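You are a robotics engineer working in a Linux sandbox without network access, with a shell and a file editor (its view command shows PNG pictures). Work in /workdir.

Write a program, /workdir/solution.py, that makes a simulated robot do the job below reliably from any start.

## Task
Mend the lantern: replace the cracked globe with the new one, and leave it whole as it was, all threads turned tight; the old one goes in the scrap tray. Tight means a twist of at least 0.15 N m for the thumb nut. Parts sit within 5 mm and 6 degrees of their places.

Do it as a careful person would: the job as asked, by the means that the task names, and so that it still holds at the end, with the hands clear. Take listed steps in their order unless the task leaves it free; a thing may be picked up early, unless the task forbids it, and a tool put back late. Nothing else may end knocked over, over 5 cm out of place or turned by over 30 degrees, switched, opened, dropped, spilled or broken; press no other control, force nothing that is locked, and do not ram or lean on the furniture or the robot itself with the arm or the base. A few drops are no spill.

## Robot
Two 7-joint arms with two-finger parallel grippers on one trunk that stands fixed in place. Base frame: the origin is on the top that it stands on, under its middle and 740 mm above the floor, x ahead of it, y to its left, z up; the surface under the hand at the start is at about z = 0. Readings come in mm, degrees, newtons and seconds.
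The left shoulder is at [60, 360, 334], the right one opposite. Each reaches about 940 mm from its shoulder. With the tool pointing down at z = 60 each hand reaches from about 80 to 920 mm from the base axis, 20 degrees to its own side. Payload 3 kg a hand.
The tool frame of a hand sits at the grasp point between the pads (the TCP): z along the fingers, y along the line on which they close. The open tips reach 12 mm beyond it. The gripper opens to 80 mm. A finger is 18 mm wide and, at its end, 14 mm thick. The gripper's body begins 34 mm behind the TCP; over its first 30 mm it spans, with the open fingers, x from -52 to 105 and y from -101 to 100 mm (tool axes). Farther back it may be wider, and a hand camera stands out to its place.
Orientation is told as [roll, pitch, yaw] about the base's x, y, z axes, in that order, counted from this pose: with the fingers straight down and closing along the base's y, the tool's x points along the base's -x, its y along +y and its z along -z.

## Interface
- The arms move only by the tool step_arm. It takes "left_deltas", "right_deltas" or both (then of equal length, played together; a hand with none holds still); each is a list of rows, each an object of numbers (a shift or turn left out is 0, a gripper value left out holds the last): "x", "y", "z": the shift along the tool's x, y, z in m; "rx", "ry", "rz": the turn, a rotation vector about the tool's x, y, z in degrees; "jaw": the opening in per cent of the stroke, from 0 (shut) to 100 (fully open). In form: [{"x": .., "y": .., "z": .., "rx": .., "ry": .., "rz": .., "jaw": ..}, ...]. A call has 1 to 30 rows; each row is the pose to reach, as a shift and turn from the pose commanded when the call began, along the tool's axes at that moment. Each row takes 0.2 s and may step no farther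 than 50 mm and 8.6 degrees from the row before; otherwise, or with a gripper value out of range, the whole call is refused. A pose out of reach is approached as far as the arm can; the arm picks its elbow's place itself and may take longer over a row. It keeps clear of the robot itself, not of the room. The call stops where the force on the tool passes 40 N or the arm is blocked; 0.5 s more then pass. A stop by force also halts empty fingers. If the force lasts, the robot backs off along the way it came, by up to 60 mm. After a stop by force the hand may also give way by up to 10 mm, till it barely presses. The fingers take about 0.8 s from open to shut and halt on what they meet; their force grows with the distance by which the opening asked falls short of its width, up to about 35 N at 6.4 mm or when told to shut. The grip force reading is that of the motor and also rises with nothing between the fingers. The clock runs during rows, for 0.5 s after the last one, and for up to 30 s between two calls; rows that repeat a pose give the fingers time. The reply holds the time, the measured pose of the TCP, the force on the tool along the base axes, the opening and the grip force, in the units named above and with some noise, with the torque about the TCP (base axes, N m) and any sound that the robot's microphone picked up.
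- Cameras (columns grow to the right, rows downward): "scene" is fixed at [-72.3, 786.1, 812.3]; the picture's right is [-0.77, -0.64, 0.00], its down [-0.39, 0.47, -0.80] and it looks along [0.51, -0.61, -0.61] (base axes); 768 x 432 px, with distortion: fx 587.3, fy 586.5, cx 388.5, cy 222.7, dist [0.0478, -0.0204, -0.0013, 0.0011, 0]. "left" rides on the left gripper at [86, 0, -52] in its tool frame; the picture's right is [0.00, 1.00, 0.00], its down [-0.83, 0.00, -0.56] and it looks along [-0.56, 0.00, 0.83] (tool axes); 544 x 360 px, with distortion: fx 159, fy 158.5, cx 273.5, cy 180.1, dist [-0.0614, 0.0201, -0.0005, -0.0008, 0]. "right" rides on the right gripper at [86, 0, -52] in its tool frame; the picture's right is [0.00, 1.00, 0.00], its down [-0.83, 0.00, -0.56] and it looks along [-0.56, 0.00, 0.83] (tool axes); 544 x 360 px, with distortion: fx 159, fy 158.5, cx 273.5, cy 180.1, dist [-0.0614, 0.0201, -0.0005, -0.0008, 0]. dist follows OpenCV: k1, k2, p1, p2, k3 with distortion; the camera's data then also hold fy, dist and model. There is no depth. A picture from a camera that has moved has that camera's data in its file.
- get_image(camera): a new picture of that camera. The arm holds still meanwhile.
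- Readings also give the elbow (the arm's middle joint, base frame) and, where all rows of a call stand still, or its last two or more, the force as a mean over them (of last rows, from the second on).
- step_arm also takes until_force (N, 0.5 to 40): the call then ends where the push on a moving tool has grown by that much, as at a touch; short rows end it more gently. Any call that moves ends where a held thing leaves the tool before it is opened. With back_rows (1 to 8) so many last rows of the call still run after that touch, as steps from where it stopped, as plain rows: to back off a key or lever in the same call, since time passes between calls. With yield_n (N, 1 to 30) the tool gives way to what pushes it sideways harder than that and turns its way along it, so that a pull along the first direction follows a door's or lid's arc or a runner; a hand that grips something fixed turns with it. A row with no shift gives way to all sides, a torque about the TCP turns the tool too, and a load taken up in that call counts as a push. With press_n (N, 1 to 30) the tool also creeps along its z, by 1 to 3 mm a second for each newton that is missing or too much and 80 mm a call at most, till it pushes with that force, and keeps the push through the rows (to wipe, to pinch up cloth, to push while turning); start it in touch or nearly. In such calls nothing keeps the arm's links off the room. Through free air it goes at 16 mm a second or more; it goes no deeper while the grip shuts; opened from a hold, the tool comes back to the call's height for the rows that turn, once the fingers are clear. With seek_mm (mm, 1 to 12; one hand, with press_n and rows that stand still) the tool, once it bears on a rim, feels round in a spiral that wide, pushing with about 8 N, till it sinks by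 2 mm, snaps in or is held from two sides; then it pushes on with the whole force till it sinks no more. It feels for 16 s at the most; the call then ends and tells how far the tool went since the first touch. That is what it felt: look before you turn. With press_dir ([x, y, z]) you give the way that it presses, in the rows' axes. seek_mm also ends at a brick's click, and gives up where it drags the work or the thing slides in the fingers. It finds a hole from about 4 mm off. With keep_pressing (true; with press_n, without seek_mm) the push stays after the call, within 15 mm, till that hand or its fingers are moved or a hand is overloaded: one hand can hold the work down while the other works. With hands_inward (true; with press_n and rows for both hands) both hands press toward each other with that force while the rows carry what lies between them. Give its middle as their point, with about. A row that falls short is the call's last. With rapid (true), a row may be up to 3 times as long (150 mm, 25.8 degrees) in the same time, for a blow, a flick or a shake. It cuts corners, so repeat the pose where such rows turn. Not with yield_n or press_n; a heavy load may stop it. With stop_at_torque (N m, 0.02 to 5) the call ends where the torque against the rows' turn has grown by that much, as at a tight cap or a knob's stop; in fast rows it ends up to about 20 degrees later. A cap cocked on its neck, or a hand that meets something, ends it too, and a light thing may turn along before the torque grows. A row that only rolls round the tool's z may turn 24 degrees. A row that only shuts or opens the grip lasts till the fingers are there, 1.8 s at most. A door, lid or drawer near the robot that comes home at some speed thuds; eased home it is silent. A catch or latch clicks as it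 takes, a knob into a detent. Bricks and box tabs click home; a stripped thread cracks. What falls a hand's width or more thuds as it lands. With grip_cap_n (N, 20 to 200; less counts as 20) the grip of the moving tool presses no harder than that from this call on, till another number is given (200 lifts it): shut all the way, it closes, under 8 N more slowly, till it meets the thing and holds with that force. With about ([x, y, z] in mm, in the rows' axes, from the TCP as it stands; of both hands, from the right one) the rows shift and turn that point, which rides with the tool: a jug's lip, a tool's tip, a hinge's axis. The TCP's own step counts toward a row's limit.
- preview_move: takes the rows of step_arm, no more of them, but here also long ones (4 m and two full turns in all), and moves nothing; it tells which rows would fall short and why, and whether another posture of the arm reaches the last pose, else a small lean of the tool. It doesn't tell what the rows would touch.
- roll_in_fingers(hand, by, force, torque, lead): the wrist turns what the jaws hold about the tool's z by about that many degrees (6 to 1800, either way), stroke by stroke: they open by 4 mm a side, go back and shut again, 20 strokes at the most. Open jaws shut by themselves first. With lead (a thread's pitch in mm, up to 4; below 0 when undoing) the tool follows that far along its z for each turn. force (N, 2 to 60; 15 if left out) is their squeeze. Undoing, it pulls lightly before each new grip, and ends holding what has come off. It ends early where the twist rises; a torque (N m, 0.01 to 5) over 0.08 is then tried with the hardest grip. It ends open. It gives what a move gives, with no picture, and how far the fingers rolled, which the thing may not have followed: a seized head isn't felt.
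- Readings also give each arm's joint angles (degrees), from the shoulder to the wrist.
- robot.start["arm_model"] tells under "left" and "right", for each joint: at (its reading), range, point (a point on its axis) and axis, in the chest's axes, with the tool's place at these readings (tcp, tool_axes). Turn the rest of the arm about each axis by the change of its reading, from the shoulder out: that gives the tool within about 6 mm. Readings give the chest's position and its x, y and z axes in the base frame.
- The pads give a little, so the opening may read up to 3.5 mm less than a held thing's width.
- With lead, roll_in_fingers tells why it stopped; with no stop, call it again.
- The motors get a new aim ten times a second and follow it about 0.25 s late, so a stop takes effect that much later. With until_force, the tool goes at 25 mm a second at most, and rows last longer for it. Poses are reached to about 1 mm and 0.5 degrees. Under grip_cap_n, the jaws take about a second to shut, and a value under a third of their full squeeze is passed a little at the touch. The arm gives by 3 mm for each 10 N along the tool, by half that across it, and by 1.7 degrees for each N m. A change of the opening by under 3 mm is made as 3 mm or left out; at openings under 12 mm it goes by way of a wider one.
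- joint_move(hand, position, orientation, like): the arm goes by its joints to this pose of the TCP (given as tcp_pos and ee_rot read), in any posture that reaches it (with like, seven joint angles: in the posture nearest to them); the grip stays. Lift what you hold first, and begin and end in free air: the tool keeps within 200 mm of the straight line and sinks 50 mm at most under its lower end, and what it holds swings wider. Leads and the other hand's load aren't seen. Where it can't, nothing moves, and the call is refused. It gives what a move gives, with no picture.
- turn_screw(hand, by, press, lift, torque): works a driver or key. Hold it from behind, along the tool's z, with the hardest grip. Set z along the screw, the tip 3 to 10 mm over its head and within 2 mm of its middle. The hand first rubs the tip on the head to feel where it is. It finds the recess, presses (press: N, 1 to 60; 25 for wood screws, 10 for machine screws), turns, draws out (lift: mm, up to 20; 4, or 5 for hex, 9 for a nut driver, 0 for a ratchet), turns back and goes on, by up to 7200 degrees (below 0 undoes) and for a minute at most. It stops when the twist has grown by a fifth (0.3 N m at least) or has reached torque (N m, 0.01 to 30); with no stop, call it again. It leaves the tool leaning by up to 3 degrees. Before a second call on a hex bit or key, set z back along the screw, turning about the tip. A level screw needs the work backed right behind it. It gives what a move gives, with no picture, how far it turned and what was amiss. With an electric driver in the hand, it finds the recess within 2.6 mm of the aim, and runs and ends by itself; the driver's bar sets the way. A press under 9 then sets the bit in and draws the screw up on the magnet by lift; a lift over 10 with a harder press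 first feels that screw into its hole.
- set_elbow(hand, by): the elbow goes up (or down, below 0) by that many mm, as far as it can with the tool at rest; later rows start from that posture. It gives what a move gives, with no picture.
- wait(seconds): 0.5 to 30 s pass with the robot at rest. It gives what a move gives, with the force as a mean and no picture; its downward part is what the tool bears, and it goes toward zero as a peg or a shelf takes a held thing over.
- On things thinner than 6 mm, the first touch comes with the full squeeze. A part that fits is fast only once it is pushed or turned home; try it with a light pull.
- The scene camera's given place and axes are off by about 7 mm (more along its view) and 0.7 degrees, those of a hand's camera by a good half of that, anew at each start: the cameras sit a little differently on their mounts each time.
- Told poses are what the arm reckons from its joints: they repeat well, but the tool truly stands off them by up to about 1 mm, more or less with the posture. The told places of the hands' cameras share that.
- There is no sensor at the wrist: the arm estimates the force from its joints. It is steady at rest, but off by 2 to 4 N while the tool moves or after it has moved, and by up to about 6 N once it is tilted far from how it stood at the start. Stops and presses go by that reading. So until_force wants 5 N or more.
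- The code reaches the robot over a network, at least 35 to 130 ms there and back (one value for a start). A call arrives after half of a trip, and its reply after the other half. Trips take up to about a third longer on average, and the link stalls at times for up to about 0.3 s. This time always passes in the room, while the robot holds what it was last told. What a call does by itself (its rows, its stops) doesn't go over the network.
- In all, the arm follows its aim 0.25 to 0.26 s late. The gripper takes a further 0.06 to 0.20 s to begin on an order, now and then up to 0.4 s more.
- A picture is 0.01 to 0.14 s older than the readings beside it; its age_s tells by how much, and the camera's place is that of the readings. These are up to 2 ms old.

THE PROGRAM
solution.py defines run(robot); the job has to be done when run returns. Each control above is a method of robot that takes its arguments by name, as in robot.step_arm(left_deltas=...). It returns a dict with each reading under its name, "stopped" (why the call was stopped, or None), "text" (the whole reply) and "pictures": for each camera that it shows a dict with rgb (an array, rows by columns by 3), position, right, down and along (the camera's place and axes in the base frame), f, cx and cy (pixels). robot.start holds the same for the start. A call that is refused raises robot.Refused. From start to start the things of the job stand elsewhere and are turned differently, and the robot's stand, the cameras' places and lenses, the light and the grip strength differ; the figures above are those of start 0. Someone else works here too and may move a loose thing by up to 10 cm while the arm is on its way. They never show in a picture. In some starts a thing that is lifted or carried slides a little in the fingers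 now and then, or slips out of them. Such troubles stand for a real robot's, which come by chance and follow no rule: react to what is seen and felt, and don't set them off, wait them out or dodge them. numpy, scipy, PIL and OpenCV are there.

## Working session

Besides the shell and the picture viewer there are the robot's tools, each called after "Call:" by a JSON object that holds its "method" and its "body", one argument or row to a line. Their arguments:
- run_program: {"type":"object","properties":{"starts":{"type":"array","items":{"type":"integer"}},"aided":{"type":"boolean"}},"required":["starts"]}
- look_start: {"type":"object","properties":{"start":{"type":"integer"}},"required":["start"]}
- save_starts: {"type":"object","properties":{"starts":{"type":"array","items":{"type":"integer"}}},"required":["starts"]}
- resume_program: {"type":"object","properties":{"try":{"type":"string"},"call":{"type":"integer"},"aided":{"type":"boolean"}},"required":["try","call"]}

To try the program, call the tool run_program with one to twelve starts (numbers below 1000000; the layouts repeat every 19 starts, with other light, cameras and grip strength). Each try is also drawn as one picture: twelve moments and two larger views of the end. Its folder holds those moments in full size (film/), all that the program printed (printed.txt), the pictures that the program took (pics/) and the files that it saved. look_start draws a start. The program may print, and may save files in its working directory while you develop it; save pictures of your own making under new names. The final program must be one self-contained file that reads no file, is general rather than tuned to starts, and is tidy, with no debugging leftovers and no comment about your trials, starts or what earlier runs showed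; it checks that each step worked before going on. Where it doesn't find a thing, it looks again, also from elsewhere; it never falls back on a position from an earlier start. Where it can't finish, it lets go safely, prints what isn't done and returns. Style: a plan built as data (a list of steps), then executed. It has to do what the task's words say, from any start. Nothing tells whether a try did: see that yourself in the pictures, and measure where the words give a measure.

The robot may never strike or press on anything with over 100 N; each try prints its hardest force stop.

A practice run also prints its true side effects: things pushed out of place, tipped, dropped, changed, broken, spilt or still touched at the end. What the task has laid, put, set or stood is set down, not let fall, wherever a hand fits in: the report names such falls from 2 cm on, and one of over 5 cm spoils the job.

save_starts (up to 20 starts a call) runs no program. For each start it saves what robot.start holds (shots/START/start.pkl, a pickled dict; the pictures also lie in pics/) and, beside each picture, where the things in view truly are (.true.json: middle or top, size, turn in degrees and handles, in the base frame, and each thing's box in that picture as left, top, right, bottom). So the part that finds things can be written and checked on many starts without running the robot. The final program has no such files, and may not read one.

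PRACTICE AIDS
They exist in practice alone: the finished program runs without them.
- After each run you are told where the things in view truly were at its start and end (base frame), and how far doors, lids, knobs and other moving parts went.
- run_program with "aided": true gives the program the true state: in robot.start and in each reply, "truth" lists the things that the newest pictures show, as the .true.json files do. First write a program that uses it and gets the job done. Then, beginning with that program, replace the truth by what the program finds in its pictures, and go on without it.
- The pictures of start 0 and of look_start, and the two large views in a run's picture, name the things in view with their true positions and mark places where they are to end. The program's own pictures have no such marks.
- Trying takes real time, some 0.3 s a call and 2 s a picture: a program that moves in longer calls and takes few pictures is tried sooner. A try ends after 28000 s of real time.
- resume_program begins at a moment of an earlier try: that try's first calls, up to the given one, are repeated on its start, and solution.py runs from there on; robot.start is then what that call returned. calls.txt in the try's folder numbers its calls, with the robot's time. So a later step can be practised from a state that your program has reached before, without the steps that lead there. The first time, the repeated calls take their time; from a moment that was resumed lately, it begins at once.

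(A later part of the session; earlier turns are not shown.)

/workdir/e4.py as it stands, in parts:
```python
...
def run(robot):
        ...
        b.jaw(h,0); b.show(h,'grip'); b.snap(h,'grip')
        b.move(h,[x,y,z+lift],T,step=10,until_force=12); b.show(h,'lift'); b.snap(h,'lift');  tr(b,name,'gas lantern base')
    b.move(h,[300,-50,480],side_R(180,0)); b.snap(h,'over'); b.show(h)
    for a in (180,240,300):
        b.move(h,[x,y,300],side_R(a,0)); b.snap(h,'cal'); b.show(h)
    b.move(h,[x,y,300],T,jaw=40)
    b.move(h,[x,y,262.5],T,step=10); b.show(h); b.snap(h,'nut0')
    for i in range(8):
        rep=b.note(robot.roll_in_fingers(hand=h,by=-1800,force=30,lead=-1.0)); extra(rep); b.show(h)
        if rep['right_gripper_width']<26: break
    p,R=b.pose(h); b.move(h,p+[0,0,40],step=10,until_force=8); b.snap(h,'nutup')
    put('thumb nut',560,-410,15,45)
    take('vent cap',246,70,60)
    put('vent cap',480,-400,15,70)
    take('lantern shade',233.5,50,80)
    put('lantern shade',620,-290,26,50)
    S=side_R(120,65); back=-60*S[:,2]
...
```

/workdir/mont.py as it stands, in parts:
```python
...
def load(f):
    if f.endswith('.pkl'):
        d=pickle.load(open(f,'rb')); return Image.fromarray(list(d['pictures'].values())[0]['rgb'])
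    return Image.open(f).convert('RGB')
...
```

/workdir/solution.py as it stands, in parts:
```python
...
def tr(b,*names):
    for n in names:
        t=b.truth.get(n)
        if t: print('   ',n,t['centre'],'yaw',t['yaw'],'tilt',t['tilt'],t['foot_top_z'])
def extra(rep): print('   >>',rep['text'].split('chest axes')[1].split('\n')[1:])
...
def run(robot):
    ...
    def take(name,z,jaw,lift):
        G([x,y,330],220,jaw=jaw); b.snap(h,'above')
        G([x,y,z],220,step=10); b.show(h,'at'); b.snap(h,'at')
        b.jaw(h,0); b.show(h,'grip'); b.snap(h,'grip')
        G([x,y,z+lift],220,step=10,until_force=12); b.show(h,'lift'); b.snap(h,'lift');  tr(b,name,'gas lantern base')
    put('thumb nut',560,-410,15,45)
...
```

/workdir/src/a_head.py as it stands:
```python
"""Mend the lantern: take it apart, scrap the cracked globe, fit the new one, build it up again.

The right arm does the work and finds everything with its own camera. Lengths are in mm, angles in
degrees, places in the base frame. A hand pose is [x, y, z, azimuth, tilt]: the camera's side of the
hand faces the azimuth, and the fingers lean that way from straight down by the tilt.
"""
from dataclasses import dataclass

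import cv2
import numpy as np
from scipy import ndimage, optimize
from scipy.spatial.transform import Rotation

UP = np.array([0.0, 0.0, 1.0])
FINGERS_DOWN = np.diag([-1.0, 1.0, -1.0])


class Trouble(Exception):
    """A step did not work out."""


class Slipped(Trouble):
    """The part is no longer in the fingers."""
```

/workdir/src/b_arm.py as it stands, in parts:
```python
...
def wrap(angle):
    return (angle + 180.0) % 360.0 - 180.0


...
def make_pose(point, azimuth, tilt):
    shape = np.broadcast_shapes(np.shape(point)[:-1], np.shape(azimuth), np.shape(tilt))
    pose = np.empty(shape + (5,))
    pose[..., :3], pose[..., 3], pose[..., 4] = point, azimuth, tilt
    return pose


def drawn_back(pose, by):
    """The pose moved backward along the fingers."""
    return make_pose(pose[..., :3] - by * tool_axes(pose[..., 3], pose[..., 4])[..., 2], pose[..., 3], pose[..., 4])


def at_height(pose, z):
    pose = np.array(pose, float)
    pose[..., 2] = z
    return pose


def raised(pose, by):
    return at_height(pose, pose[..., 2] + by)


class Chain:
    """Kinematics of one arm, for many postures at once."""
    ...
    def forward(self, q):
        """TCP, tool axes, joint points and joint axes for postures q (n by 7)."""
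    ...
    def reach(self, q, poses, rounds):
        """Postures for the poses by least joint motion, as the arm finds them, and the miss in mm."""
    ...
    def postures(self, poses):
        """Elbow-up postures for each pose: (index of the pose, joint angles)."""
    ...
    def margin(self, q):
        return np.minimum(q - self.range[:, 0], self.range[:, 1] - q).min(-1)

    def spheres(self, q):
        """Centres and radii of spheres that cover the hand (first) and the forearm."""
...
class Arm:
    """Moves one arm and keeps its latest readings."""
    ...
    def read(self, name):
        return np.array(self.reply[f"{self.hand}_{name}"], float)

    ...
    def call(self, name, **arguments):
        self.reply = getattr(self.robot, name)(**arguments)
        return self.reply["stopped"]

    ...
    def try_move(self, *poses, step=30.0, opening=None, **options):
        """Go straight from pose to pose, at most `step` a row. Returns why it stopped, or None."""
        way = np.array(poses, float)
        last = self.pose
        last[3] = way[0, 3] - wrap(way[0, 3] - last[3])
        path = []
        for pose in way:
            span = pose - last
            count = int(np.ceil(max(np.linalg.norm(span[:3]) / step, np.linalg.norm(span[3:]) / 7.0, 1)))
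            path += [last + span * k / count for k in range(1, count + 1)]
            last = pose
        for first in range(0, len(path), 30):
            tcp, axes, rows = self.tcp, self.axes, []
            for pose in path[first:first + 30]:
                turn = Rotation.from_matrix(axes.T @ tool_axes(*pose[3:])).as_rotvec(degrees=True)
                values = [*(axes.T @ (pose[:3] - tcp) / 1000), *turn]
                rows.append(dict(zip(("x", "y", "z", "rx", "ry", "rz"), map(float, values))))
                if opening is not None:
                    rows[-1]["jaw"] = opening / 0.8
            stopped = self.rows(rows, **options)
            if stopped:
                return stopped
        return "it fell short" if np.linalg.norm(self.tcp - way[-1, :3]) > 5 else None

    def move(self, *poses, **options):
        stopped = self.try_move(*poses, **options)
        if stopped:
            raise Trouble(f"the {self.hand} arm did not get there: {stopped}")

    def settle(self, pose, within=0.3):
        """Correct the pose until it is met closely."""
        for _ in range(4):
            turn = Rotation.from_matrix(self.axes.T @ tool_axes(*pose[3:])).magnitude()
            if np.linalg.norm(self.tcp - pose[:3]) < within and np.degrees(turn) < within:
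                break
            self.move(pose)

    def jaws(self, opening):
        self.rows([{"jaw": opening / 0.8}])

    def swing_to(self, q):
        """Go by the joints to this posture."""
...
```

View /workdir/tmp/a.png

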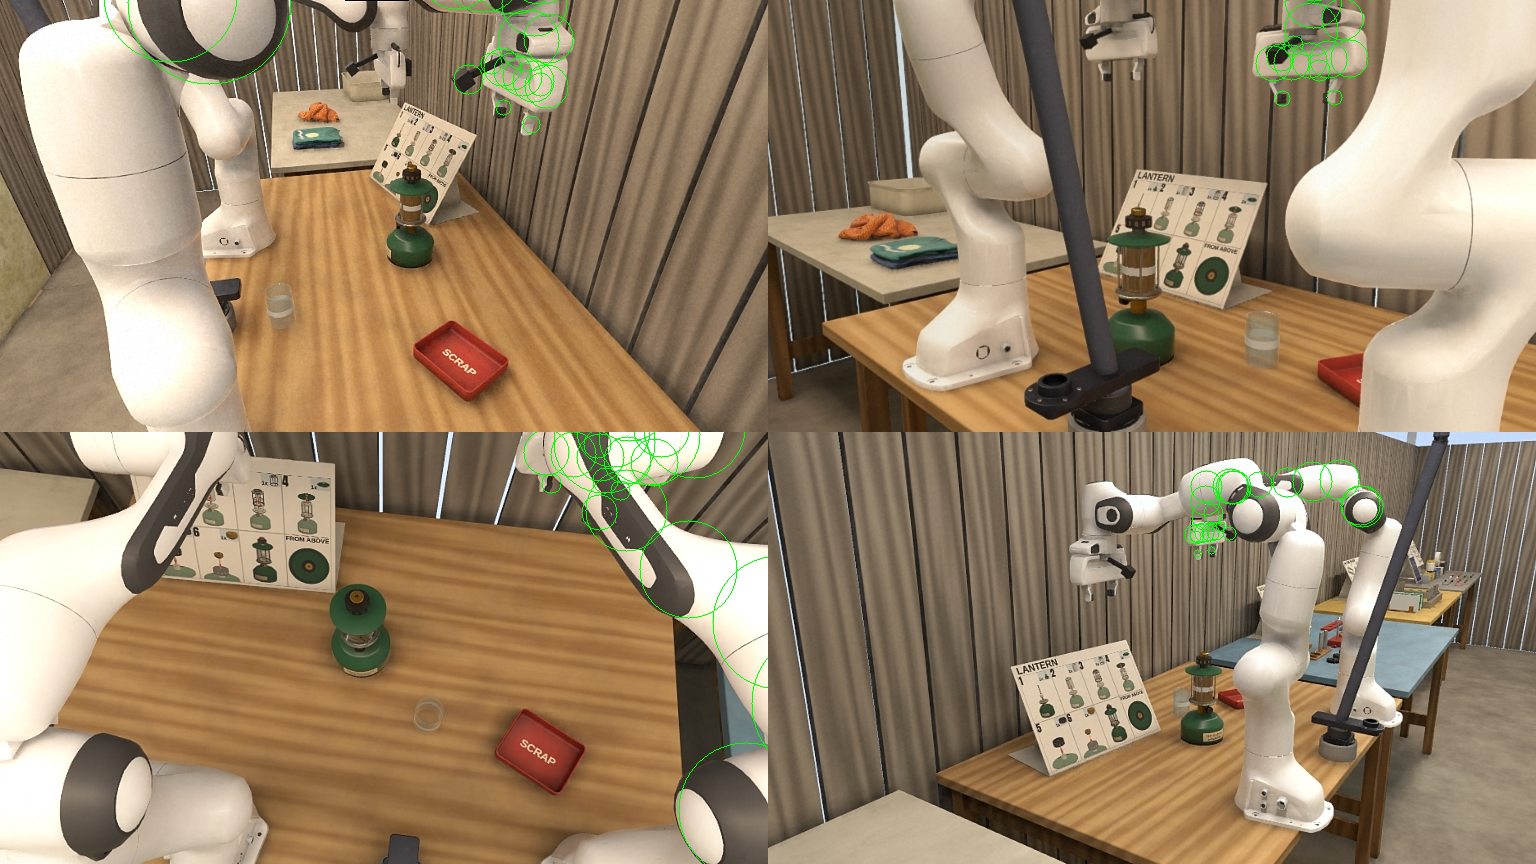

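```bash
cd /workdir/src && cat > c_parts.py <<'EOF'
# ---------------------------------------------------------------- the lantern's parts

ROD_TOP = 258.5
SIDE_TILT = 65.0   # the rod would meet the palm of a hand that took the guard or a globe from above


@dataclass(frozen=True)
class Part:
    name: str
    radius: float
    height: float
    seat: float       # height of its foot on the lantern
    grip: float       # height of the TCP over its foot
    width: float      # opening of the fingers on it
    opening: float    # opening to come and go with
    tilt: float = 0.0
    period: float = 0.0   # it goes back turned as it was, give or take this angle (0: any turn will do)


NUT = Part("thumb nut", 12.5, 14.0, 248.2, 14.5, 23.7, 46.0)
CAP = Part("vent cap", 23.0, 17.0, 231.5, 14.5, 44.6, 70.0, period=360.0)
SHADE = Part("lantern shade", 54.0, 24.0, 208.0, 25.5, 21.2, 48.0, period=360.0)
GUARD = Part("globe guard", 36.5, 98.0, 118.0, 101.5, 47.0, 80.0, SIDE_TILT, period=90.0)
OLD_GLOBE = Part("cracked globe", 29.0, 82.0, 118.0, 73.0, 57.0, 80.0, SIDE_TILT)
NEW_GLOBE = Part("new globe", 29.0, 82.0, 118.0, 73.0, 57.0, 80.0, SIDE_TILT)


EOF
cat > d_plan.py <<'EOF'
# ---------------------------------------------------------------- routes

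TRAVEL_HEIGHT = 400.0
AZIMUTHS = np.arange(0.0, 360.0, 15.0)
# Upright cylinders that belong to the robot: x, y, radius, top.
OWN_POSTS = [(0, 0, 55, 1500), (0, 0, 90, 120), (60, 360, 115, 700), (60, -360, 90, 420)]


class Routes:
    """Rates ways for the arm by their room to joint limits and to what stands about."""

    def __init__(self, chain, world):
        self.chain, self.world = chain, world

    def clearance(self, q, beside, load):
        """Least gap in mm; things within reach of the fingers at `beside` are left out for the hand."""
        centres, radii = self.chain.spheres(q)
        hand = np.arange(len(radii)) < len(Chain.HAND)
        gap = (centres[..., 2] - radii + 25).min(1)
        if load:
            tcp = self.chain.forward(q)[0]
            low = min(load.radius, load.height / 2)
            centres = np.concatenate([centres, (tcp - UP * (load.grip - low))[:, None]], 1)
            radii, hand = np.append(radii, load.radius), np.append(hand, True)
        for x, y, radius, top in OWN_POSTS + self.world.posts():
            gaps = np.hypot((np.hypot(centres[..., 0] - x, centres[..., 1] - y) - radius).clip(0),
                            (centres[..., 2] - top).clip(0)) - radii
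            if any(np.hypot(x - spot[0], y - spot[1]) < 15 for spot in beside):
                gaps = gaps[:, ~hand]
            elif np.hypot(x - self.chain.shoulder[0], y - self.chain.shoulder[1]) < 15:
                gaps = gaps[:, hand]
            gap = np.minimum(gap, gaps.min(1) + (15 if top < 40 else 0))
        return np.minimum(gap, self.world.table.clearance(centres, radii))

    def rate(self, q, way, beside=(), load=None):
        """Follow ways (n by k by 5) from postures q. Returns room (1: ample, 0: none), effort, last postures."""
        room, effort = np.ones(len(q)), np.zeros(len(q))
        for a, b in zip(way.transpose(1, 0, 2)[:-1], way.transpose(1, 0, 2)[1:]):
            count = int(np.ceil(max(np.linalg.norm((b - a)[:, :3], axis=1).max() / 45,
                                    np.abs(b - a)[:, 3:].max() / 14, 1)))
            for k in range(1, count + 1):
                new, miss = self.chain.reach(q, a + (b - a) * k / count, 3)
                effort += np.abs(new - q).max(1)
                q = new
                room = np.minimum.reduce([room, (self.chain.margin(q) - 4) / 22, (q[:, 3] - 32) / 20,
                                          self.clearance(q, beside, load) / 40, 2 - miss / 2])
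        return room, effort, q

    def picks(self, part, foot, azimuths):
        """Ways down to a part and up with it: the ways, first postures, room, effort, last postures."""
        grasp = make_pose(foot + UP * part.grip, azimuths, part.tilt)
        near = drawn_back(grasp, 70)
        way = np.stack([at_height(near, TRAVEL_HEIGHT), near, grasp, raised(grasp, free_lift(foot))], 1)
        index, q = self.chain.postures(way[:, 0])
        if not len(q):
            raise Trouble(f"the {part.name} is out of reach")
        room, effort, last = self.rate(q, way[index], [foot])
        return way[index], q, room, effort / 4 + np.abs(q[:, 2]), last

    def carries(self, part, q, start, foot, turn=None):
        """Ways on from lifted poses to set the part down at `foot`: index of the start, ways, room, effort."""
        turns = np.arange(-270.0, 271.0, 15.0)
        if part.period and turn is not None:
            turns = np.arange(-360.0, 361.0, part.period) + wrap(turn)
            turns = turns[np.abs(turns) <= 270]
        index, by, bend = (v.ravel() for v in np.meshgrid(np.arange(len(q)), turns, [0.45, 1.0], indexing="ij"))
        first = start[index]
        down = make_pose(foot + UP * part.grip, first[:, 3] + by, part.tilt)
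        over = raised(down, free_lift(foot))
        share = np.where(first[:, 2] > over[:, 2], bend, 1 - bend)[:, None]
        via = at_height(first + share * (over - first), np.maximum(first[:, 2], over[:, 2]))
        way = np.stack([first, via, over, down, drawn_back(down, 70), at_height(drawn_back(down, 70), 300)], 1)
        room, effort, last = self.rate(q[index], way[:, :3], load=part)
        room2, effort2, _ = self.rate(last, way[:, 2:], [foot])
        return index, way, np.minimum(room, room2), effort + effort2 / 4 + 60 * bend

    def transfer(self, part, foot, goal, turn=None, azimuths=AZIMUTHS):
        """The best way to take a part that is to go to `goal`: first posture, way, room."""
        way, q, room, effort, last = self.picks(part, foot, azimuths)
        keep = np.argsort(-merit(room, effort))[:30]
        index, _, room2, effort2 = self.carries(part, last[keep], way[keep, -1], goal, turn)
        index = keep[index]
        room = np.minimum(room[index], room2)
        best = merit(room, effort[index] + effort2).argmax()
        return q[index[best]], way[index[best]], room[best]

    def carry(self, part, q, start, goal, turn=None):
        """The best way on with a part in the hand, and its room."""
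        _, way, room, effort = self.carries(part, q[None], start[None], goal, turn)
        best = merit(room, effort).argmax()
        return way[best], room[best]


def merit(room, effort):
    return room - effort / 1000


def free_lift(foot):
    """How far a part has to rise from here before it may go sideways."""
    return ROD_TOP + 18 - foot[2] if foot[2] > 100 else 65.0


EOF
cd /workdir; cat > t3.py <<'EOF'
import pickle,glob,numpy as np,json,time
exec(''.join(open(f'src/{f}.py').read() for f in ('a_head','b_arm','c_parts','d_plan')))
np.set_printoptions(precision=0,suppress=True,linewidth=200)
class Table:
    def clearance(s,c,r): return (750-c[...,0]-r).min(1)
class W:
    table=Table()
    def posts(s): return s.P
for i in range(19):
    s=pickle.load(open(f'shots/{i}/start.pkl','rb'))
    T={}
    for c in ['scene','left','right']:
        for t in json.load(open(f'shots/{i}/pics/000_{c}.true.json'))['things']: T[t['name']]=t
    L=np.array(T['thumb nut']['centre'][:2]); G=np.array(T['new globe']['centre'][:2]); S=np.array(T['scrap']['top'][:2])
    w=W(); w.P=[(*L,66,85),(*L,45,125),(*L,30,200),(*L,5,260),(*G,30,82),(*S,90,30)]
    R=Routes(Chain(s,'right'),w)
    t=time.time()
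    out=[]
    for part,a,b in [(OLD_GLOBE,[*L,118],[*S,4]),(NEW_GLOBE,[*G,0],[*L,118])]:
        a=np.array(a,float); b=np.array(b,float)
        q,way,room=R.transfer(part,a,b)
        _,_,last=R.rate(q[None],way[None])
        w2,r2=R.carry(part,last[0],way[-1],b)
        out.append(f'{part.name} az {way[0,3]:.0f}->{w2[-1,3]:.0f} room {room:.2f} q {q}')
        w.P[2]=(*L,12,180); w.P[4]=(*G,30,82); w.P.append((*S,30,86))
    print(i,' | '.join(out),f'{time.time()-t:.1f}s')
EOF
python3 t3.py
```

```text
0 cracked globe az 135->150 room 0.41 q [35. 20.  1. 94. 63. 87. 65.] | new globe az 150->135 room 0.06 q [ 33.   3.  -2. 116.  54. 101.  51.] 3.4s
1 cracked globe az 150->180 room 0.42 q [38. 27.  1. 83. 59. 99. 63.] | new globe az 165->150 room 0.06 q [ 32.  18.  -1.  94.  47. 115.  48.] 3.4s
2 cracked globe az 150->180 room 0.41 q [44. 18.  0. 97. 61. 93. 61.] | new globe az 150->165 room 0.06 q [ 25.  23.   0.  88.  52. 109.  54.] 3.4s
3 cracked globe az 150->135 room 0.47 q [ 33.  19.   0.  94.  56. 102.  57.] | new globe az 165->165 room 0.06 q [ 22.  25.   0.  83.  41. 124.  44.] 3.3s
4 cracked globe az 135->120 room 0.46 q [ 27.  10.  -0. 107.  60.  94.  58.] | new globe az 150->135 room 0.06 q [ 21.  -3.  -3. 121.  45. 110.  44.] 3.2s
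5 cracked globe az 150->150 room 0.42 q [ 31.  17.  -0.  97.  55. 103.  55.] | new globe az 120->150 room 0.06 q [ 11.  12.  -0. 105.  59.  95.  58.] 3.4s
6 cracked globe az 150->165 room 0.41 q [ 31.  18.  -0.  95.  55. 104.  56.] | new globe az 180->150 room 0.06 q [ 32.   7.  -2. 108.  33. 122.  33.] 3.4s
7 cracked globe az 150->135 room 0.41 q [39. 19.  0. 94. 58. 98. 60.] | new globe az 195->165 room 0.06 q [ 39.  14.  -0.  98.  28. 128.  29.] 3.5s
8 cracked globe az 135->135 room 0.50 q [38. 19.  1. 95. 64. 85. 65.] | new globe az 195->150 room 0.06 q [ 50.  10.  -1. 104.  36. 121.  36.] 3.5s
9 cracked globe az 165->180 room 0.41 q [ 40.  18.  -0.  95.  51. 109.  52.] | new globe az 135->165 room 0.06 q [ 25.  15.  -0. 101.  59.  96.  58.] 3.4s
10 cracked globe az 135->120 room 0.46 q [ 43.   8.   1. 110.  67.  79.  63.] | new globe az 180->165 room 0.06 q [ 36.  20.  -0.  90.  39. 123.  41.] 3.3s
11 cracked globe az 120->120 room 0.47 q [30. 19.  2. 96. 67. 78. 68.] | new globe az 210->135 room 0.06 q [ 56.   9.  -1. 104.  28. 126.  29.] 3.4s
12 cracked globe az 165->180 room 0.41 q [ 50.  20.   0.  92.  57. 100.  59.] | new globe az 165->165 room 0.06 q [ 25.  15.  -1.  98.  41. 119.  42.] 3.5s
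13 cracked globe az 135->165 room 0.49 q [28. 22.  1. 91. 60. 94. 63.] | new globe az 165->135 room 0.06 q [ 28.   8.  -2. 107.  42. 116.  41.] 3.5s
14 cracked globe az 150->135 room 0.49 q [ 42.  11.  -0. 105.  60.  94.  58.] | new globe az 120->150 room 0.04 q [  9.  -1.  -2. 120.  57.  96.  54.] 3.3s
15 cracked globe az 165->150 room 0.47 q [ 48.  17.  -0.  98.  55. 102.  56.] | new globe az 180->180 room 0.06 q [ 30.  26.   1.  81.  36. 129.  39.] 3.2s
16 cracked globe az 120->150 room 0.41 q [ 16.   8.  -0. 110.  62.  90.  59.] | new globe az 120->90 room 0.06 q [ 37. -21.  -2. 143.  70.  72.  62.] 3.4s
17 cracked globe az 180->195 room 0.41 q [ 49.  18.  -1.  94.  48. 113.  49.] | new globe az 150->180 room 0.06 q [ 35.  20.   0.  93.  57. 101.  58.] 3.5s
18 cracked globe az 150->180 room 0.38 q [ 35.  11.  -1. 106.  56. 100.  55.] | new globe az 165->165 room 0.06 q [ 24.  12.  -1. 102.  39. 119.  40.] 3.4s
```

```bash
cd /workdir/src && python3 - <<'EOF'
s=open('d_plan.py').read()
s=s.replace('''        if load:
            tcp = self.chain.forward(q)[0]
            low = min(load.radius, load.height / 2)
            centres = np.concatenate([centres, (tcp - UP * (load.grip - low))[:, None]], 1)
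            radii, hand = np.append(radii, load.radius), np.append(hand, True)
        for x, y, radius, top in OWN_POSTS + self.world.posts():
''','''        if held:
            foot = self.chain.forward(q)[0] - UP * part.grip
            centres = np.concatenate([centres, (foot + UP * (part.radius + 20))[:, None]], 1)
            radii, hand = np.append(radii, part.radius), np.append(hand, True)
        for x, y, radius, top in OWN_POSTS + self.world.posts(without=part):
''')
s=s.replace("def clearance(self, q, beside, load):","def clearance(self, q, part, held, beside):")
s=s.replace("def rate(self, q, way, beside=(), load=None):","def rate(self, q, way, part=None, held=False, beside=()):")
s=s.replace("self.clearance(q, beside, load)","self.clearance(q, part, held, beside)")
s=s.replace("self.rate(q, way[index], [foot])","self.rate(q, way[index], part, beside=[foot])")
s=s.replace("self.rate(q[index], way[:, :3], load=part)","self.rate(q[index], way[:, :3], part, held=True)")
s=s.replace("self.rate(last, way[:, 2:], [foot])","self.rate(last, way[:, 2:], part, beside=[foot])")
open('d_plan.py','w').write(s)
EOF
cat > dev_rec.py <<'EOF'
# ---- development recorder
import pickle, time as _time
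class Recorder:
    def __init__(s, robot):
        s._r=robot; s.start=robot.start; s.Refused=robot.Refused; s.last=robot.start; s.n=0; s.tag=''; s.truth={}; s.calls=0
        s._note(robot.start)
    def _note(s,rep):
        for t in rep.get('truth') or []: s.truth[t['name']]=t
    def __getattr__(s,name):
        def f(**kw):
            rep=getattr(s._r,name)(**kw); s._note(rep); s.calls+=1
            if name=='get_image':
                d={k:v for k,v in s.last.items() if k not in('pictures','truth','arm_model')}; d.update(rep); d['tag']=s.tag; d['call']=s.calls
                pickle.dump(d,open(f'snap_{s.n:03d}_{s.tag.replace(" ","-")}.pkl','wb')); s.n+=1
            else:
                s.last=rep
                tail=[l for l in rep['text'].split('chest axes')[1].split('\n')[1:] if l]
                snd=[l for l in rep['text'].split('\n') if 'sound' in l or 'hear' in l]
                if tail or snd or rep['stopped']:
                    print(f"      [{s.calls}] t={rep['clock']} {name} p={rep['right_tcp_pos']} F={rep['right_ft_force']} M={rep['right_moment']} w={rep['right_gripper_width']}", [t[:130] for t in dict.fromkeys(tail+snd)])
            return rep
        return f
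EOF
cat > x_aided.py <<'EOF'
class Table:
    def clearance(s,c,r): return (750-c[...,0]-r).min(1)
class World:
    def __init__(s): s.table=Table(); s.places={}; s.stack=[OLD_GLOBE,GUARD,SHADE,CAP,NUT]
    def posts(s,without=None):
        L=s.lantern; P=[(*L,66,85),(*L,45,125),(*L,12,185),(*L,5,ROD_TOP),(*s.tray,90,30)]
        P+=[(*L,p.radius,p.seat+p.height) for p in s.stack if p!=without]
        P+=[(f[0],f[1],p.radius,f[2]+p.height) for p,f in s.places.items() if p!=without]
        return P
class Job:
    def __init__(s,robot):
        s.r=robot; s.arm=Arm(robot,'right'); s.left=Arm(robot,'left'); s.w=World(); s.routes=Routes(s.arm.chain,s.w); s.turn={}
    def snap(s,tag):
        s.r.tag=tag; return s.r.get_image(camera='right')
    def true(s,part):
        t=s.r.truth[part.name]; return np.array([*t['centre'][:2],t['foot_top_z'][0]])
    def tr(s,tag,*parts):
        for p in parts:
            t=s.r.truth[p if isinstance(p,str) else p.name]; print(f"   [{s.r.calls}]",tag,t['name'],t['centre'],'yaw',t['yaw'],'tilt',t['tilt'],'| tcp',s.arm.tcp,'w',s.arm.width)
    def rise(s):
        p=s.arm.pose
        if p[2]<TRAVEL_HEIGHT-5: s.arm.move(at_height(p,TRAVEL_HEIGHT),step=45)
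    def survey(s):
        s.left.swing_to(np.array([42,0,-95,105,0,75,0.]))
        for P in ([330,-230,430,180,20],[300,30,430,200,20],[520,-120,430,150,25]):
            s.arm.move(P,step=45); s.snap('survey')
        s.w.lantern=np.array(s.r.truth['thumb nut']['centre'][:2]); s.w.tray=np.array(s.r.truth['scrap']['top'][:2]); s.w.places[NEW_GLOBE]=s.true(NEW_GLOBE)
        for az,z,t in ((150,330,0),(240,290,0),(330,330,0)):
            s.arm.move([*s.w.lantern,z,az,t],step=45); s.snap('calib')
    def spot(s,part):
        X,Y=np.meshgrid(np.arange(380,661,20.),np.arange(-380,101,20.)); C=np.column_stack([X.ravel(),Y.ravel()])
        gap=np.full(len(C),999.)
        for x,y,r,top in s.w.posts(part):
            gap=np.minimum(gap,np.hypot(C[:,0]-x,C[:,1]-y)-r-part.radius-(110 if top>40 or part.tilt else 30))
        d=np.linalg.norm(C-s.arm.chain.shoulder[:2],axis=1)
        score=np.minimum(gap,30)-0.2*np.maximum(0,np.abs(d-520)-80)-0.02*np.linalg.norm(C-s.w.lantern,axis=1)*(1 if part.tilt else -1)
        return np.array([*C[score.argmax()],0.])
    def seat(s,part): return np.array([*s.w.lantern,part.seat])
    def reach(s,part,foot,goal,turn=None,**kw):
        for _ in range(3):
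            q,way,room=s.routes.transfer(part,foot,goal,turn,**kw); print('  plan',part.name,foot,'az',way[0,3],'room',round(room,2),np.round(q))
            s.rise(); s.arm.swing_to(q); s.snap('hover '+part.name)
            s.arm.move(way[1],opening=part.opening,step=40); s.snap('near '+part.name); s.tr('near',part)
            now=s.true(part)
            if np.linalg.norm(now-foot)<8: break
            print('  MOVED',now-foot); foot=now
        way[:,:2]+=(now-foot)[:2]
        s.arm.move(drawn_back(way[2],25)); s.arm.move(way[2],step=5,until_force=8); s.arm.settle(way[2]); s.snap('at '+part.name)
        return way
    def take(s,part,foot,goal,turn=None):
        way=s.reach(part,foot,goal,turn)
        s.arm.jaws(0); s.snap('grip '+part.name); s.tr('grip',part)
        if abs(s.arm.width-part.width)>4: raise Trouble('width')
        s.w.places.pop(part,None)
        if part in s.w.stack: s.w.stack.remove(part)
        s.arm.move(way[3],step=8); s.snap('lift '+part.name); s.tr('lift',part)
        return way[3]
    def put(s,part,goal,turn=None,release=True):
        start=s.arm.pose
        way,room=s.routes.carry(part,s.arm.joints,start,goal,turn); print('  carry',goal,'az',way[0,3],way[3,3],'room',round(room,2))
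        s.arm.move(way[1],way[2]); s.arm.settle(way[2]); s.snap('over '+part.name); s.tr('over',part)
        if part is OLD_GLOBE: print('   tray',s.r.truth['scrap'])
        s.turn[part]=s.turn.get(part,0)+way[3,3]-way[0,3]
        off=(goal-s.true(part))[:2]
        if np.linalg.norm(off)>1.5 and goal[2]>100:
            way[:,:2]+=off; s.arm.settle(way[2]); print('   shift',off)
        if goal[2]<100: s.arm.move(raised(way[3],12)); s.snap('low '+part.name)
        st=s.arm.try_move(raised(way[3],-4),step=4,until_force=6); s.snap('down '+part.name); s.tr('down',part)
        if s.arm.tcp[2]>way[3,2]+3: raise Trouble('high')
        if not release: return
        s.arm.jaws(part.opening); s.arm.move(way[4],step=20); s.snap('left '+part.name); s.tr('left',part,'gas lantern base')
        if goal[2]>100: s.w.stack.append(part)
        else: s.w.places[part]=goal
        s.arm.move(way[5],step=45)
    def unscrew(s):
        goal=s.spot(NUT); s.reach(NUT,s.seat(NUT),goal)
        for _ in range(6):
            st=s.arm.call('roll_in_fingers',hand='right',by=-1800,force=30,lead=-1.0)
            if s.arm.width<27: break
        s.arm.jaws(0); s.arm.move(raised(s.arm.pose,25),step=8); s.snap('lift thumb nut'); s.tr('off',NUT,'gas lantern base'); s.w.stack.remove(NUT)
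        s.put(NUT,goal)
    def take_off(s,part):
        goal=s.spot(part) if part is not OLD_GLOBE else np.array([*s.r.truth['scrap']['top'][:2],4.])
        s.take(part,s.seat(part),goal); s.put(part,goal)
    def fit(s,part,release=True):
        turn=-s.turn.get(part,0)
        s.take(part,s.w.places[part],s.seat(part),turn); s.put(part,s.seat(part),turn,release)
    def screw(s):
        try: s.fit(NUT,False)
        except Trouble as e: print(e)
        for _ in range(5):
            st=s.arm.call('roll_in_fingers',hand='right',by=1800,force=30,lead=1.0,torque=0.25); s.snap('roll'); s.tr('roll',NUT,'gas lantern base')
            if st: break
        s.arm.jaws(46); s.rise(); s.snap('end')
def run(robot):
    np.set_printoptions(precision=1,suppress=True,linewidth=200)
    j=Job(Recorder(robot))
    try:
        j.survey(); j.unscrew()
        for p in (CAP,SHADE,GUARD,OLD_GLOBE): j.take_off(p)
        for p in (NEW_GLOBE,GUARD,SHADE,CAP): j.fit(p)
        j.screw()
    except Trouble as e:
        print('TROUBLE',e); j.snap('trouble'); j.r.get_image(camera='scene'); j.tr('trouble',*[n for n in j.r.truth if n!='scrap'])
EOF
cat a_head.py b_arm.py c_parts.py d_plan.py dev_rec.py x_aided.py > ../solution.py
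```

```text
(no output)
```

Call:
{"method": "run_program", "body": {
  "starts": [0],
  "aided": true
}}

```text
start 0: the program ran to its end; ended at 223 s after 34 calls; force stops 0; side effects: gl nut is still touched; picture: runs/008_start0/film.png
truly, at the start (base frame, mm): gas lantern base middle [409.0, 201.0, 129.0], turned -41.0 degrees; new globe middle [306.0, 54.0, 41.0], turned 50.0 degrees; globe guard middle [409.0, 201.0, 167.0], turned -41.0 degrees; lantern shade middle [409.0, 201.0, 220.0], turned -41.0 degrees; vent cap middle [409.0, 201.0, 240.0], turned -41.0 degrees; thumb nut middle [409.0, 201.0, 255.0], turned -41.0 degrees; cracked globe middle [409.0, 201.0, 159.0], turned -41.0 degrees; scrap top [384.0, -145.0, 4.0], turned -70.0 degrees; leaflet middle [638.0, 404.0, 133.0], turned -96.0 degrees
truly, at the end (base frame, mm): gas lantern base middle [409.0, 201.0, 129.0], turned -41.0 degrees; new globe middle [306.0, 54.0, 41.0], turned 50.0 degrees; globe guard middle [408.0, 201.0, 167.0], turned -41.0 degrees; lantern shade middle [408.0, 201.0, 220.0], turned -41.0 degrees; vent cap middle [408.0, 201.0, 240.0], turned -41.0 degrees; thumb nut middle [472.0, 54.0, 293.0], turned 133.0 degrees; cracked globe middle [408.0, 201.0, 159.0], turned -41.0 degrees; scrap top [384.0, -145.0, 4.0], turned -70.0 degrees; scrap tray middle [384.0, -145.0, 15.0], turned -70.0 degrees; leaflet middle [638.0, 404.0, 133.0], turned -96.0 degrees
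  plan thumb nut [409.  201.  248.2] az 300.0 room 0.66 [ 60.  19.  -3.  83.   1.  78. -62.]
   [18] near thumb nut [409.0, 201.0, 255.0] yaw -41.0 tilt 0 | tcp [409.2 201.3 332.8] w 46.0
      [26] t=97.5 roll_in_fingers p=[408.5, 202.8, 265.0] F=[0.5, 0.0, -1.0] M=[0.07, 0.05, 0.11] w=37.7 ['fingers rolled: -870.0', 'strokes: 6']
      [27] t=172.6 roll_in_fingers p=[408.8, 201.7, 267.9] F=[1.0, 0.0, -0.4] M=[0.0, 0.14, 0.12] w=37.7 ['fingers rolled: -900.0', 'strokes: 6']
      [28] t=217.7 roll_in_fingers p=[408.1, 201.1, 274.7] F=[0.2, -0.8, -1.0] M=[0.1, 0.09, -0.13] w=23.7 ['fingers rolled: -540.0', 'strokes: 4', 'stopped: it has come off its thread and is still held']
   [31] off thumb nut [408.0, 201.0, 292.0] yaw 106.0 tilt 2 | tcp [408.5 200.5 299.9] w 23.7
   [31] off gas lantern base [409.0, 201.0, 129.0] yaw -41.0 tilt 0 | tcp [408.5 200.5 299.9] w 23.7
  carry [ 660. -380.    0.] az 91.30366513373956 -163.69633486626043 room 0.66
TROUBLE the right arm did not get there: it fell short
   [34] trouble gas lantern base [409.0, 201.0, 129.0] yaw -41.0 tilt 0 | tcp [472.7  53.6 300.6] w 23.7
   [34] trouble new globe [306.0, 54.0, 41.0] yaw 50.0 tilt 0 | tcp [472.7  53.6 300.6] w 23.7
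   [34] trouble globe guard [408.0, 201.0, 167.0] yaw -41.0 tilt 0 | tcp [472.7  53.6 300.6] w 23.7
   [34] trouble lantern shade [408.0, 201.0, 220.0] yaw -41.0 tilt 0 | tcp [472.7  53.6 300.6] w 23.7
   [34] trouble vent cap [408.0, 201.0, 240.0] yaw -41.0 tilt 0 | tcp [472.7  53.6 300.6] w 23.7
   [34] trouble thumb nut [472.0, 54.0, 293.0] yaw 133.0 tilt 1 | tcp [472.7  53.6 300.6] w 23.7
   [34] trouble cracked globe [408.0, 201.0, 159.0] yaw -41.0 tilt 0 | tcp [472.7  53.6 300.6] w 23.7
   [34] trouble leaflet [638.0, 404.0, 133.0] yaw -96.0 tilt 0 | tcp [472.7  53.6 300.6] w 23.7
   [34] trouble scrap tray [384.0, -145.0, 15.0] yaw -70.0 tilt 0 | tcp [472.7  53.6 300.6] w 23.7
```

```bash
cd /workdir; cut -c1-250 $(ls -d runs/* | tail -1)/printed.txt
```

```text
  plan thumb nut [409.  201.  248.2] az 300.0 room 0.66 [ 60.  19.  -3.  83.   1.  78. -62.]
   [18] near thumb nut [409.0, 201.0, 255.0] yaw -41.0 tilt 0 | tcp [409.2 201.3 332.8] w 46.0
      [26] t=97.5 roll_in_fingers p=[408.5, 202.8, 265.0] F=[0.5, 0.0, -1.0] M=[0.07, 0.05, 0.11] w=37.7 ['fingers rolled: -870.0', 'strokes: 6']
      [27] t=172.6 roll_in_fingers p=[408.8, 201.7, 267.9] F=[1.0, 0.0, -0.4] M=[0.0, 0.14, 0.12] w=37.7 ['fingers rolled: -900.0', 'strokes: 6']
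      [28] t=217.7 roll_in_fingers p=[408.1, 201.1, 274.7] F=[0.2, -0.8, -1.0] M=[0.1, 0.09, -0.13] w=23.7 ['fingers rolled: -540.0', 'strokes: 4', 'stopped: it has come off its thread and is still held']
   [31] off thumb nut [408.0, 201.0, 292.0] yaw 106.0 tilt 2 | tcp [408.5 200.5 299.9] w 23.7
   [31] off gas lantern base [409.0, 201.0, 129.0] yaw -41.0 tilt 0 | tcp [408.5 200.5 299.9] w 23.7
  carry [ 660. -380.    0.] az 91.30366513373956 -163.69633486626043 room 0.66
TROUBLE the right arm did not get there: it fell short
   [34] trouble gas lantern base [409.0, 201.0, 129.0] yaw -41.0 tilt 0 | tcp [472.7  53.6 300.6] w 23.7
   [34] trouble new globe [306.0, 54.0, 41.0] yaw 50.0 tilt 0 | tcp [472.7  53.6 300.6] w 23.7
   [34] trouble globe guard [408.0, 201.0, 167.0] yaw -41.0 tilt 0 | tcp [472.7  53.6 300.6] w 23.7
   [34] trouble lantern shade [408.0, 201.0, 220.0] yaw -41.0 tilt 0 | tcp [472.7  53.6 300.6] w 23.7
   [34] trouble vent cap [408.0, 201.0, 240.0] yaw -41.0 tilt 0 | tcp [472.7  53.6 300.6] w 23.7
   [34] trouble thumb nut [472.0, 54.0, 293.0] yaw 133.0 tilt 1 | tcp [472.7  53.6 300.6] w 23.7
   [34] trouble cracked globe [408.0, 201.0, 159.0] yaw -41.0 tilt 0 | tcp [472.7  53.6 300.6] w 23.7
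   [34] trouble leaflet [638.0, 404.0, 133.0] yaw -96.0 tilt 0 | tcp [472.7  53.6 300.6] w 23.7
   [34] trouble scrap tray [384.0, -145.0, 15.0] yaw -70.0 tilt 0 | tcp [472.7  53.6 300.6] w 23.7
```

```bash
cd /workdir; ls -l --time-style=full-iso runs/008_start0 | awk '{print $7,$9}'; cat runs/008_start0/calls.txt | tr '\n' ';'; ls -l --time-style=full-iso runs/007_start0 | awk '{print substr($7,1,8),$9}' | tr '\n' ';'; tr '\n' ';' < runs/007_start0/calls.txt; uptime
```

```text
 
00:00:00.000000000 calls.txt
17:51:12.951933826 film
00:00:00.000000000 film.png
17:50:42.394454342 pics
17:50:42.407932537 printed.txt
17:44:20.873868167 snap_000_survey.pkl
17:44:23.674656371 snap_001_survey.pkl
17:44:27.411061283 snap_002_survey.pkl
17:44:31.059916875 snap_003_calib.pkl
17:44:34.330990603 snap_004_calib.pkl
17:44:38.012729236 snap_005_calib.pkl
17:44:44.063350734 snap_006_hover-thumb-nut.pkl
17:44:45.941734547 snap_007_near-thumb-nut.pkl
17:44:51.968726338 snap_008_at-thumb-nut.pkl
17:50:36.025773707 snap_009_lift-thumb-nut.pkl
17:50:41.198510697 snap_010_trouble.pkl
17:50:42.407886622 snap_011_trouble.pkl
17:44:13.223759236 solution.py
1 3.4 s joint_move;2 5.7 s step_arm;3 5.8 s get_image;4 7.8 s step_arm;5 7.8 s get_image;6 10.0 s step_arm;7 10.1 s get_image;8 12.5 s step_arm;9 12.6 s get_image;10 15.8 s step_arm;11 15.9 s get_image;12 19.1 s step_arm;13 19.1 s get_image;14 21.9 s step_arm;15 23.9 s joint_move;16 23.9 s get_image;17 24.9 s step_arm;18 25.0 s get_image;19 26.0 s step_arm;20 27.8 s step_arm;21 28.7 s step_arm;22 29.5 s step_arm;23 30.2 s step_arm;24 31.0 s step_arm;25 31.1 s get_image;26 97.5 s roll_in_fingers;27 172.6 s roll_in_fingers;28 217.7 s roll_in_fingers;29 218.9 s step_arm;30 220.3 s step_arm;31 220.4 s get_image;32 222.5 s step_arm;33 222.6 s get_image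;34 222.7 s get_image; ;00:00:00 calls.txt;17:38:51 film;00:00:00 film.png;17:38:27 pics;17:38:27 printed.txt;17:36:45 snap_000_right_pre_nut.pkl;17:36:51 snap_001_right_put_nut.pkl;17:36:57 snap_002_right_above.pkl;17:37:00 snap_003_right_at.pkl;17:37:03 snap_004_right_grip.pkl;17:37:08 snap_005_right_lift.pkl;17:37:18 snap_006_right_pre_cap.pkl;17:37:22 snap_007_right_put_cap.pkl;17:37:29 snap_008_right_above.pkl;17:37:32 snap_009_right_at.pkl;17:37:34 snap_010_right_grip.pkl;17:37:42 snap_011_right_lift.pkl;17:37:51 snap_012_right_pre_ade.pkl;17:37:58 snap_013_right_put_ade.pkl;17:38:05 snap_014_right_side.pkl;17:38:06 snap_015_scene_side.pkl;17:38:08 snap_016_right_side.pkl;17:38:12 snap_017_right_side.pkl;17:38:13 snap_018_scene_side.pkl;17:38:16 snap_019_right_grip.pkl;17:38:26 snap_020_right_lift.pkl;17:38:27 snap_021_scene_lift.pkl;17:31:15 solution.py;1 3.0 s joint_move;2 5.4 s step_arm;3 5.5 s get_image;4 7.8 s step_arm;5 7.9 s get_image;6 10.1 s step_arm;7 10.2 s get_image;8 12.4 s step_arm;9 12.5 s get_image;10 15.3 s step_arm;11 16.7 s step_arm;12 16.8 s get_image;13 83.2 s roll_in_fingers;14 157.4 s roll_in_fingers;15 188.7 s roll_in_fingers;16 190.8 s step_arm;17 197.4 s step_arm;18 198.3 s step_arm;19 200.5 s step_arm;20 200.6 s get_image;21 202.7 s step_arm;22 203.9 s step_arm;23 204.7 s step_arm;24 204.8 s get_image;25 206.8 s step_arm;26 211.3 s step_arm;27 211.4 s get_image;28 214.5 s step_arm;29 214.6 s get_image;30 216.3 s step_arm;31 216.4 s get_image;32 219.3 s step_arm;33 219.4 s get_image;34 223.2 s step_arm;35 225.4 s step_arm;36 225.5 s get_image;37 227.4 s step_arm;38 228.4 s step_arm;39 229.2 s step_arm;40 229.2 s get_image;41 231.2 s step_arm;42 235.8 s step_arm;43 235.8 s get_image;44 238.5 s step_arm;45 238.5 s get_image;46 239.7 s step_arm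;47 239.8 s get_image;48 244.3 s step_arm;49 244.4 s get_image;50 247.8 s step_arm;51 249.9 s step_arm;52 250.0 s get_image;53 252.1 s step_arm;54 253.1 s step_arm;55 254.8 s step_arm;56 254.9 s get_image;57 256.9 s step_arm;58 260.7 s step_arm;59 260.8 s get_image;60 260.9 s get_image;61 262.1 s step_arm;62 262.1 s get_image;63 265.1 s step_arm;64 265.2 s get_image;65 265.3 s get_image;66 266.8 s step_arm;67 266.8 s get_image;68 273.6 s step_arm;69 273.7 s get_image;70 273.8 s get_image; 17:51:27 up 59 min,  0 users,  load average: 0.00, 0.03, 0.04
```

```bash
cd /workdir/src && python3 - <<'EOF'
s=open('b_arm.py').read()
s=s.replace('''        for first in range(0, len(path), 30):
            tcp, axes, rows = self.tcp, self.axes, []
            for pose in path[first:first + 30]:
''','''        while path:
            tcp, axes, rows, first = self.tcp, self.axes, [], path[0]
            while path and len(rows) < 30 and np.abs(path[0] - first)[3:].sum() < 160:
                pose = path.pop(0)
''')
open('b_arm.py','w').write(s)
EOF
cat a_head.py b_arm.py c_parts.py d_plan.py dev_rec.py x_aided.py > ../solution.py
```

```text
(no output)
```

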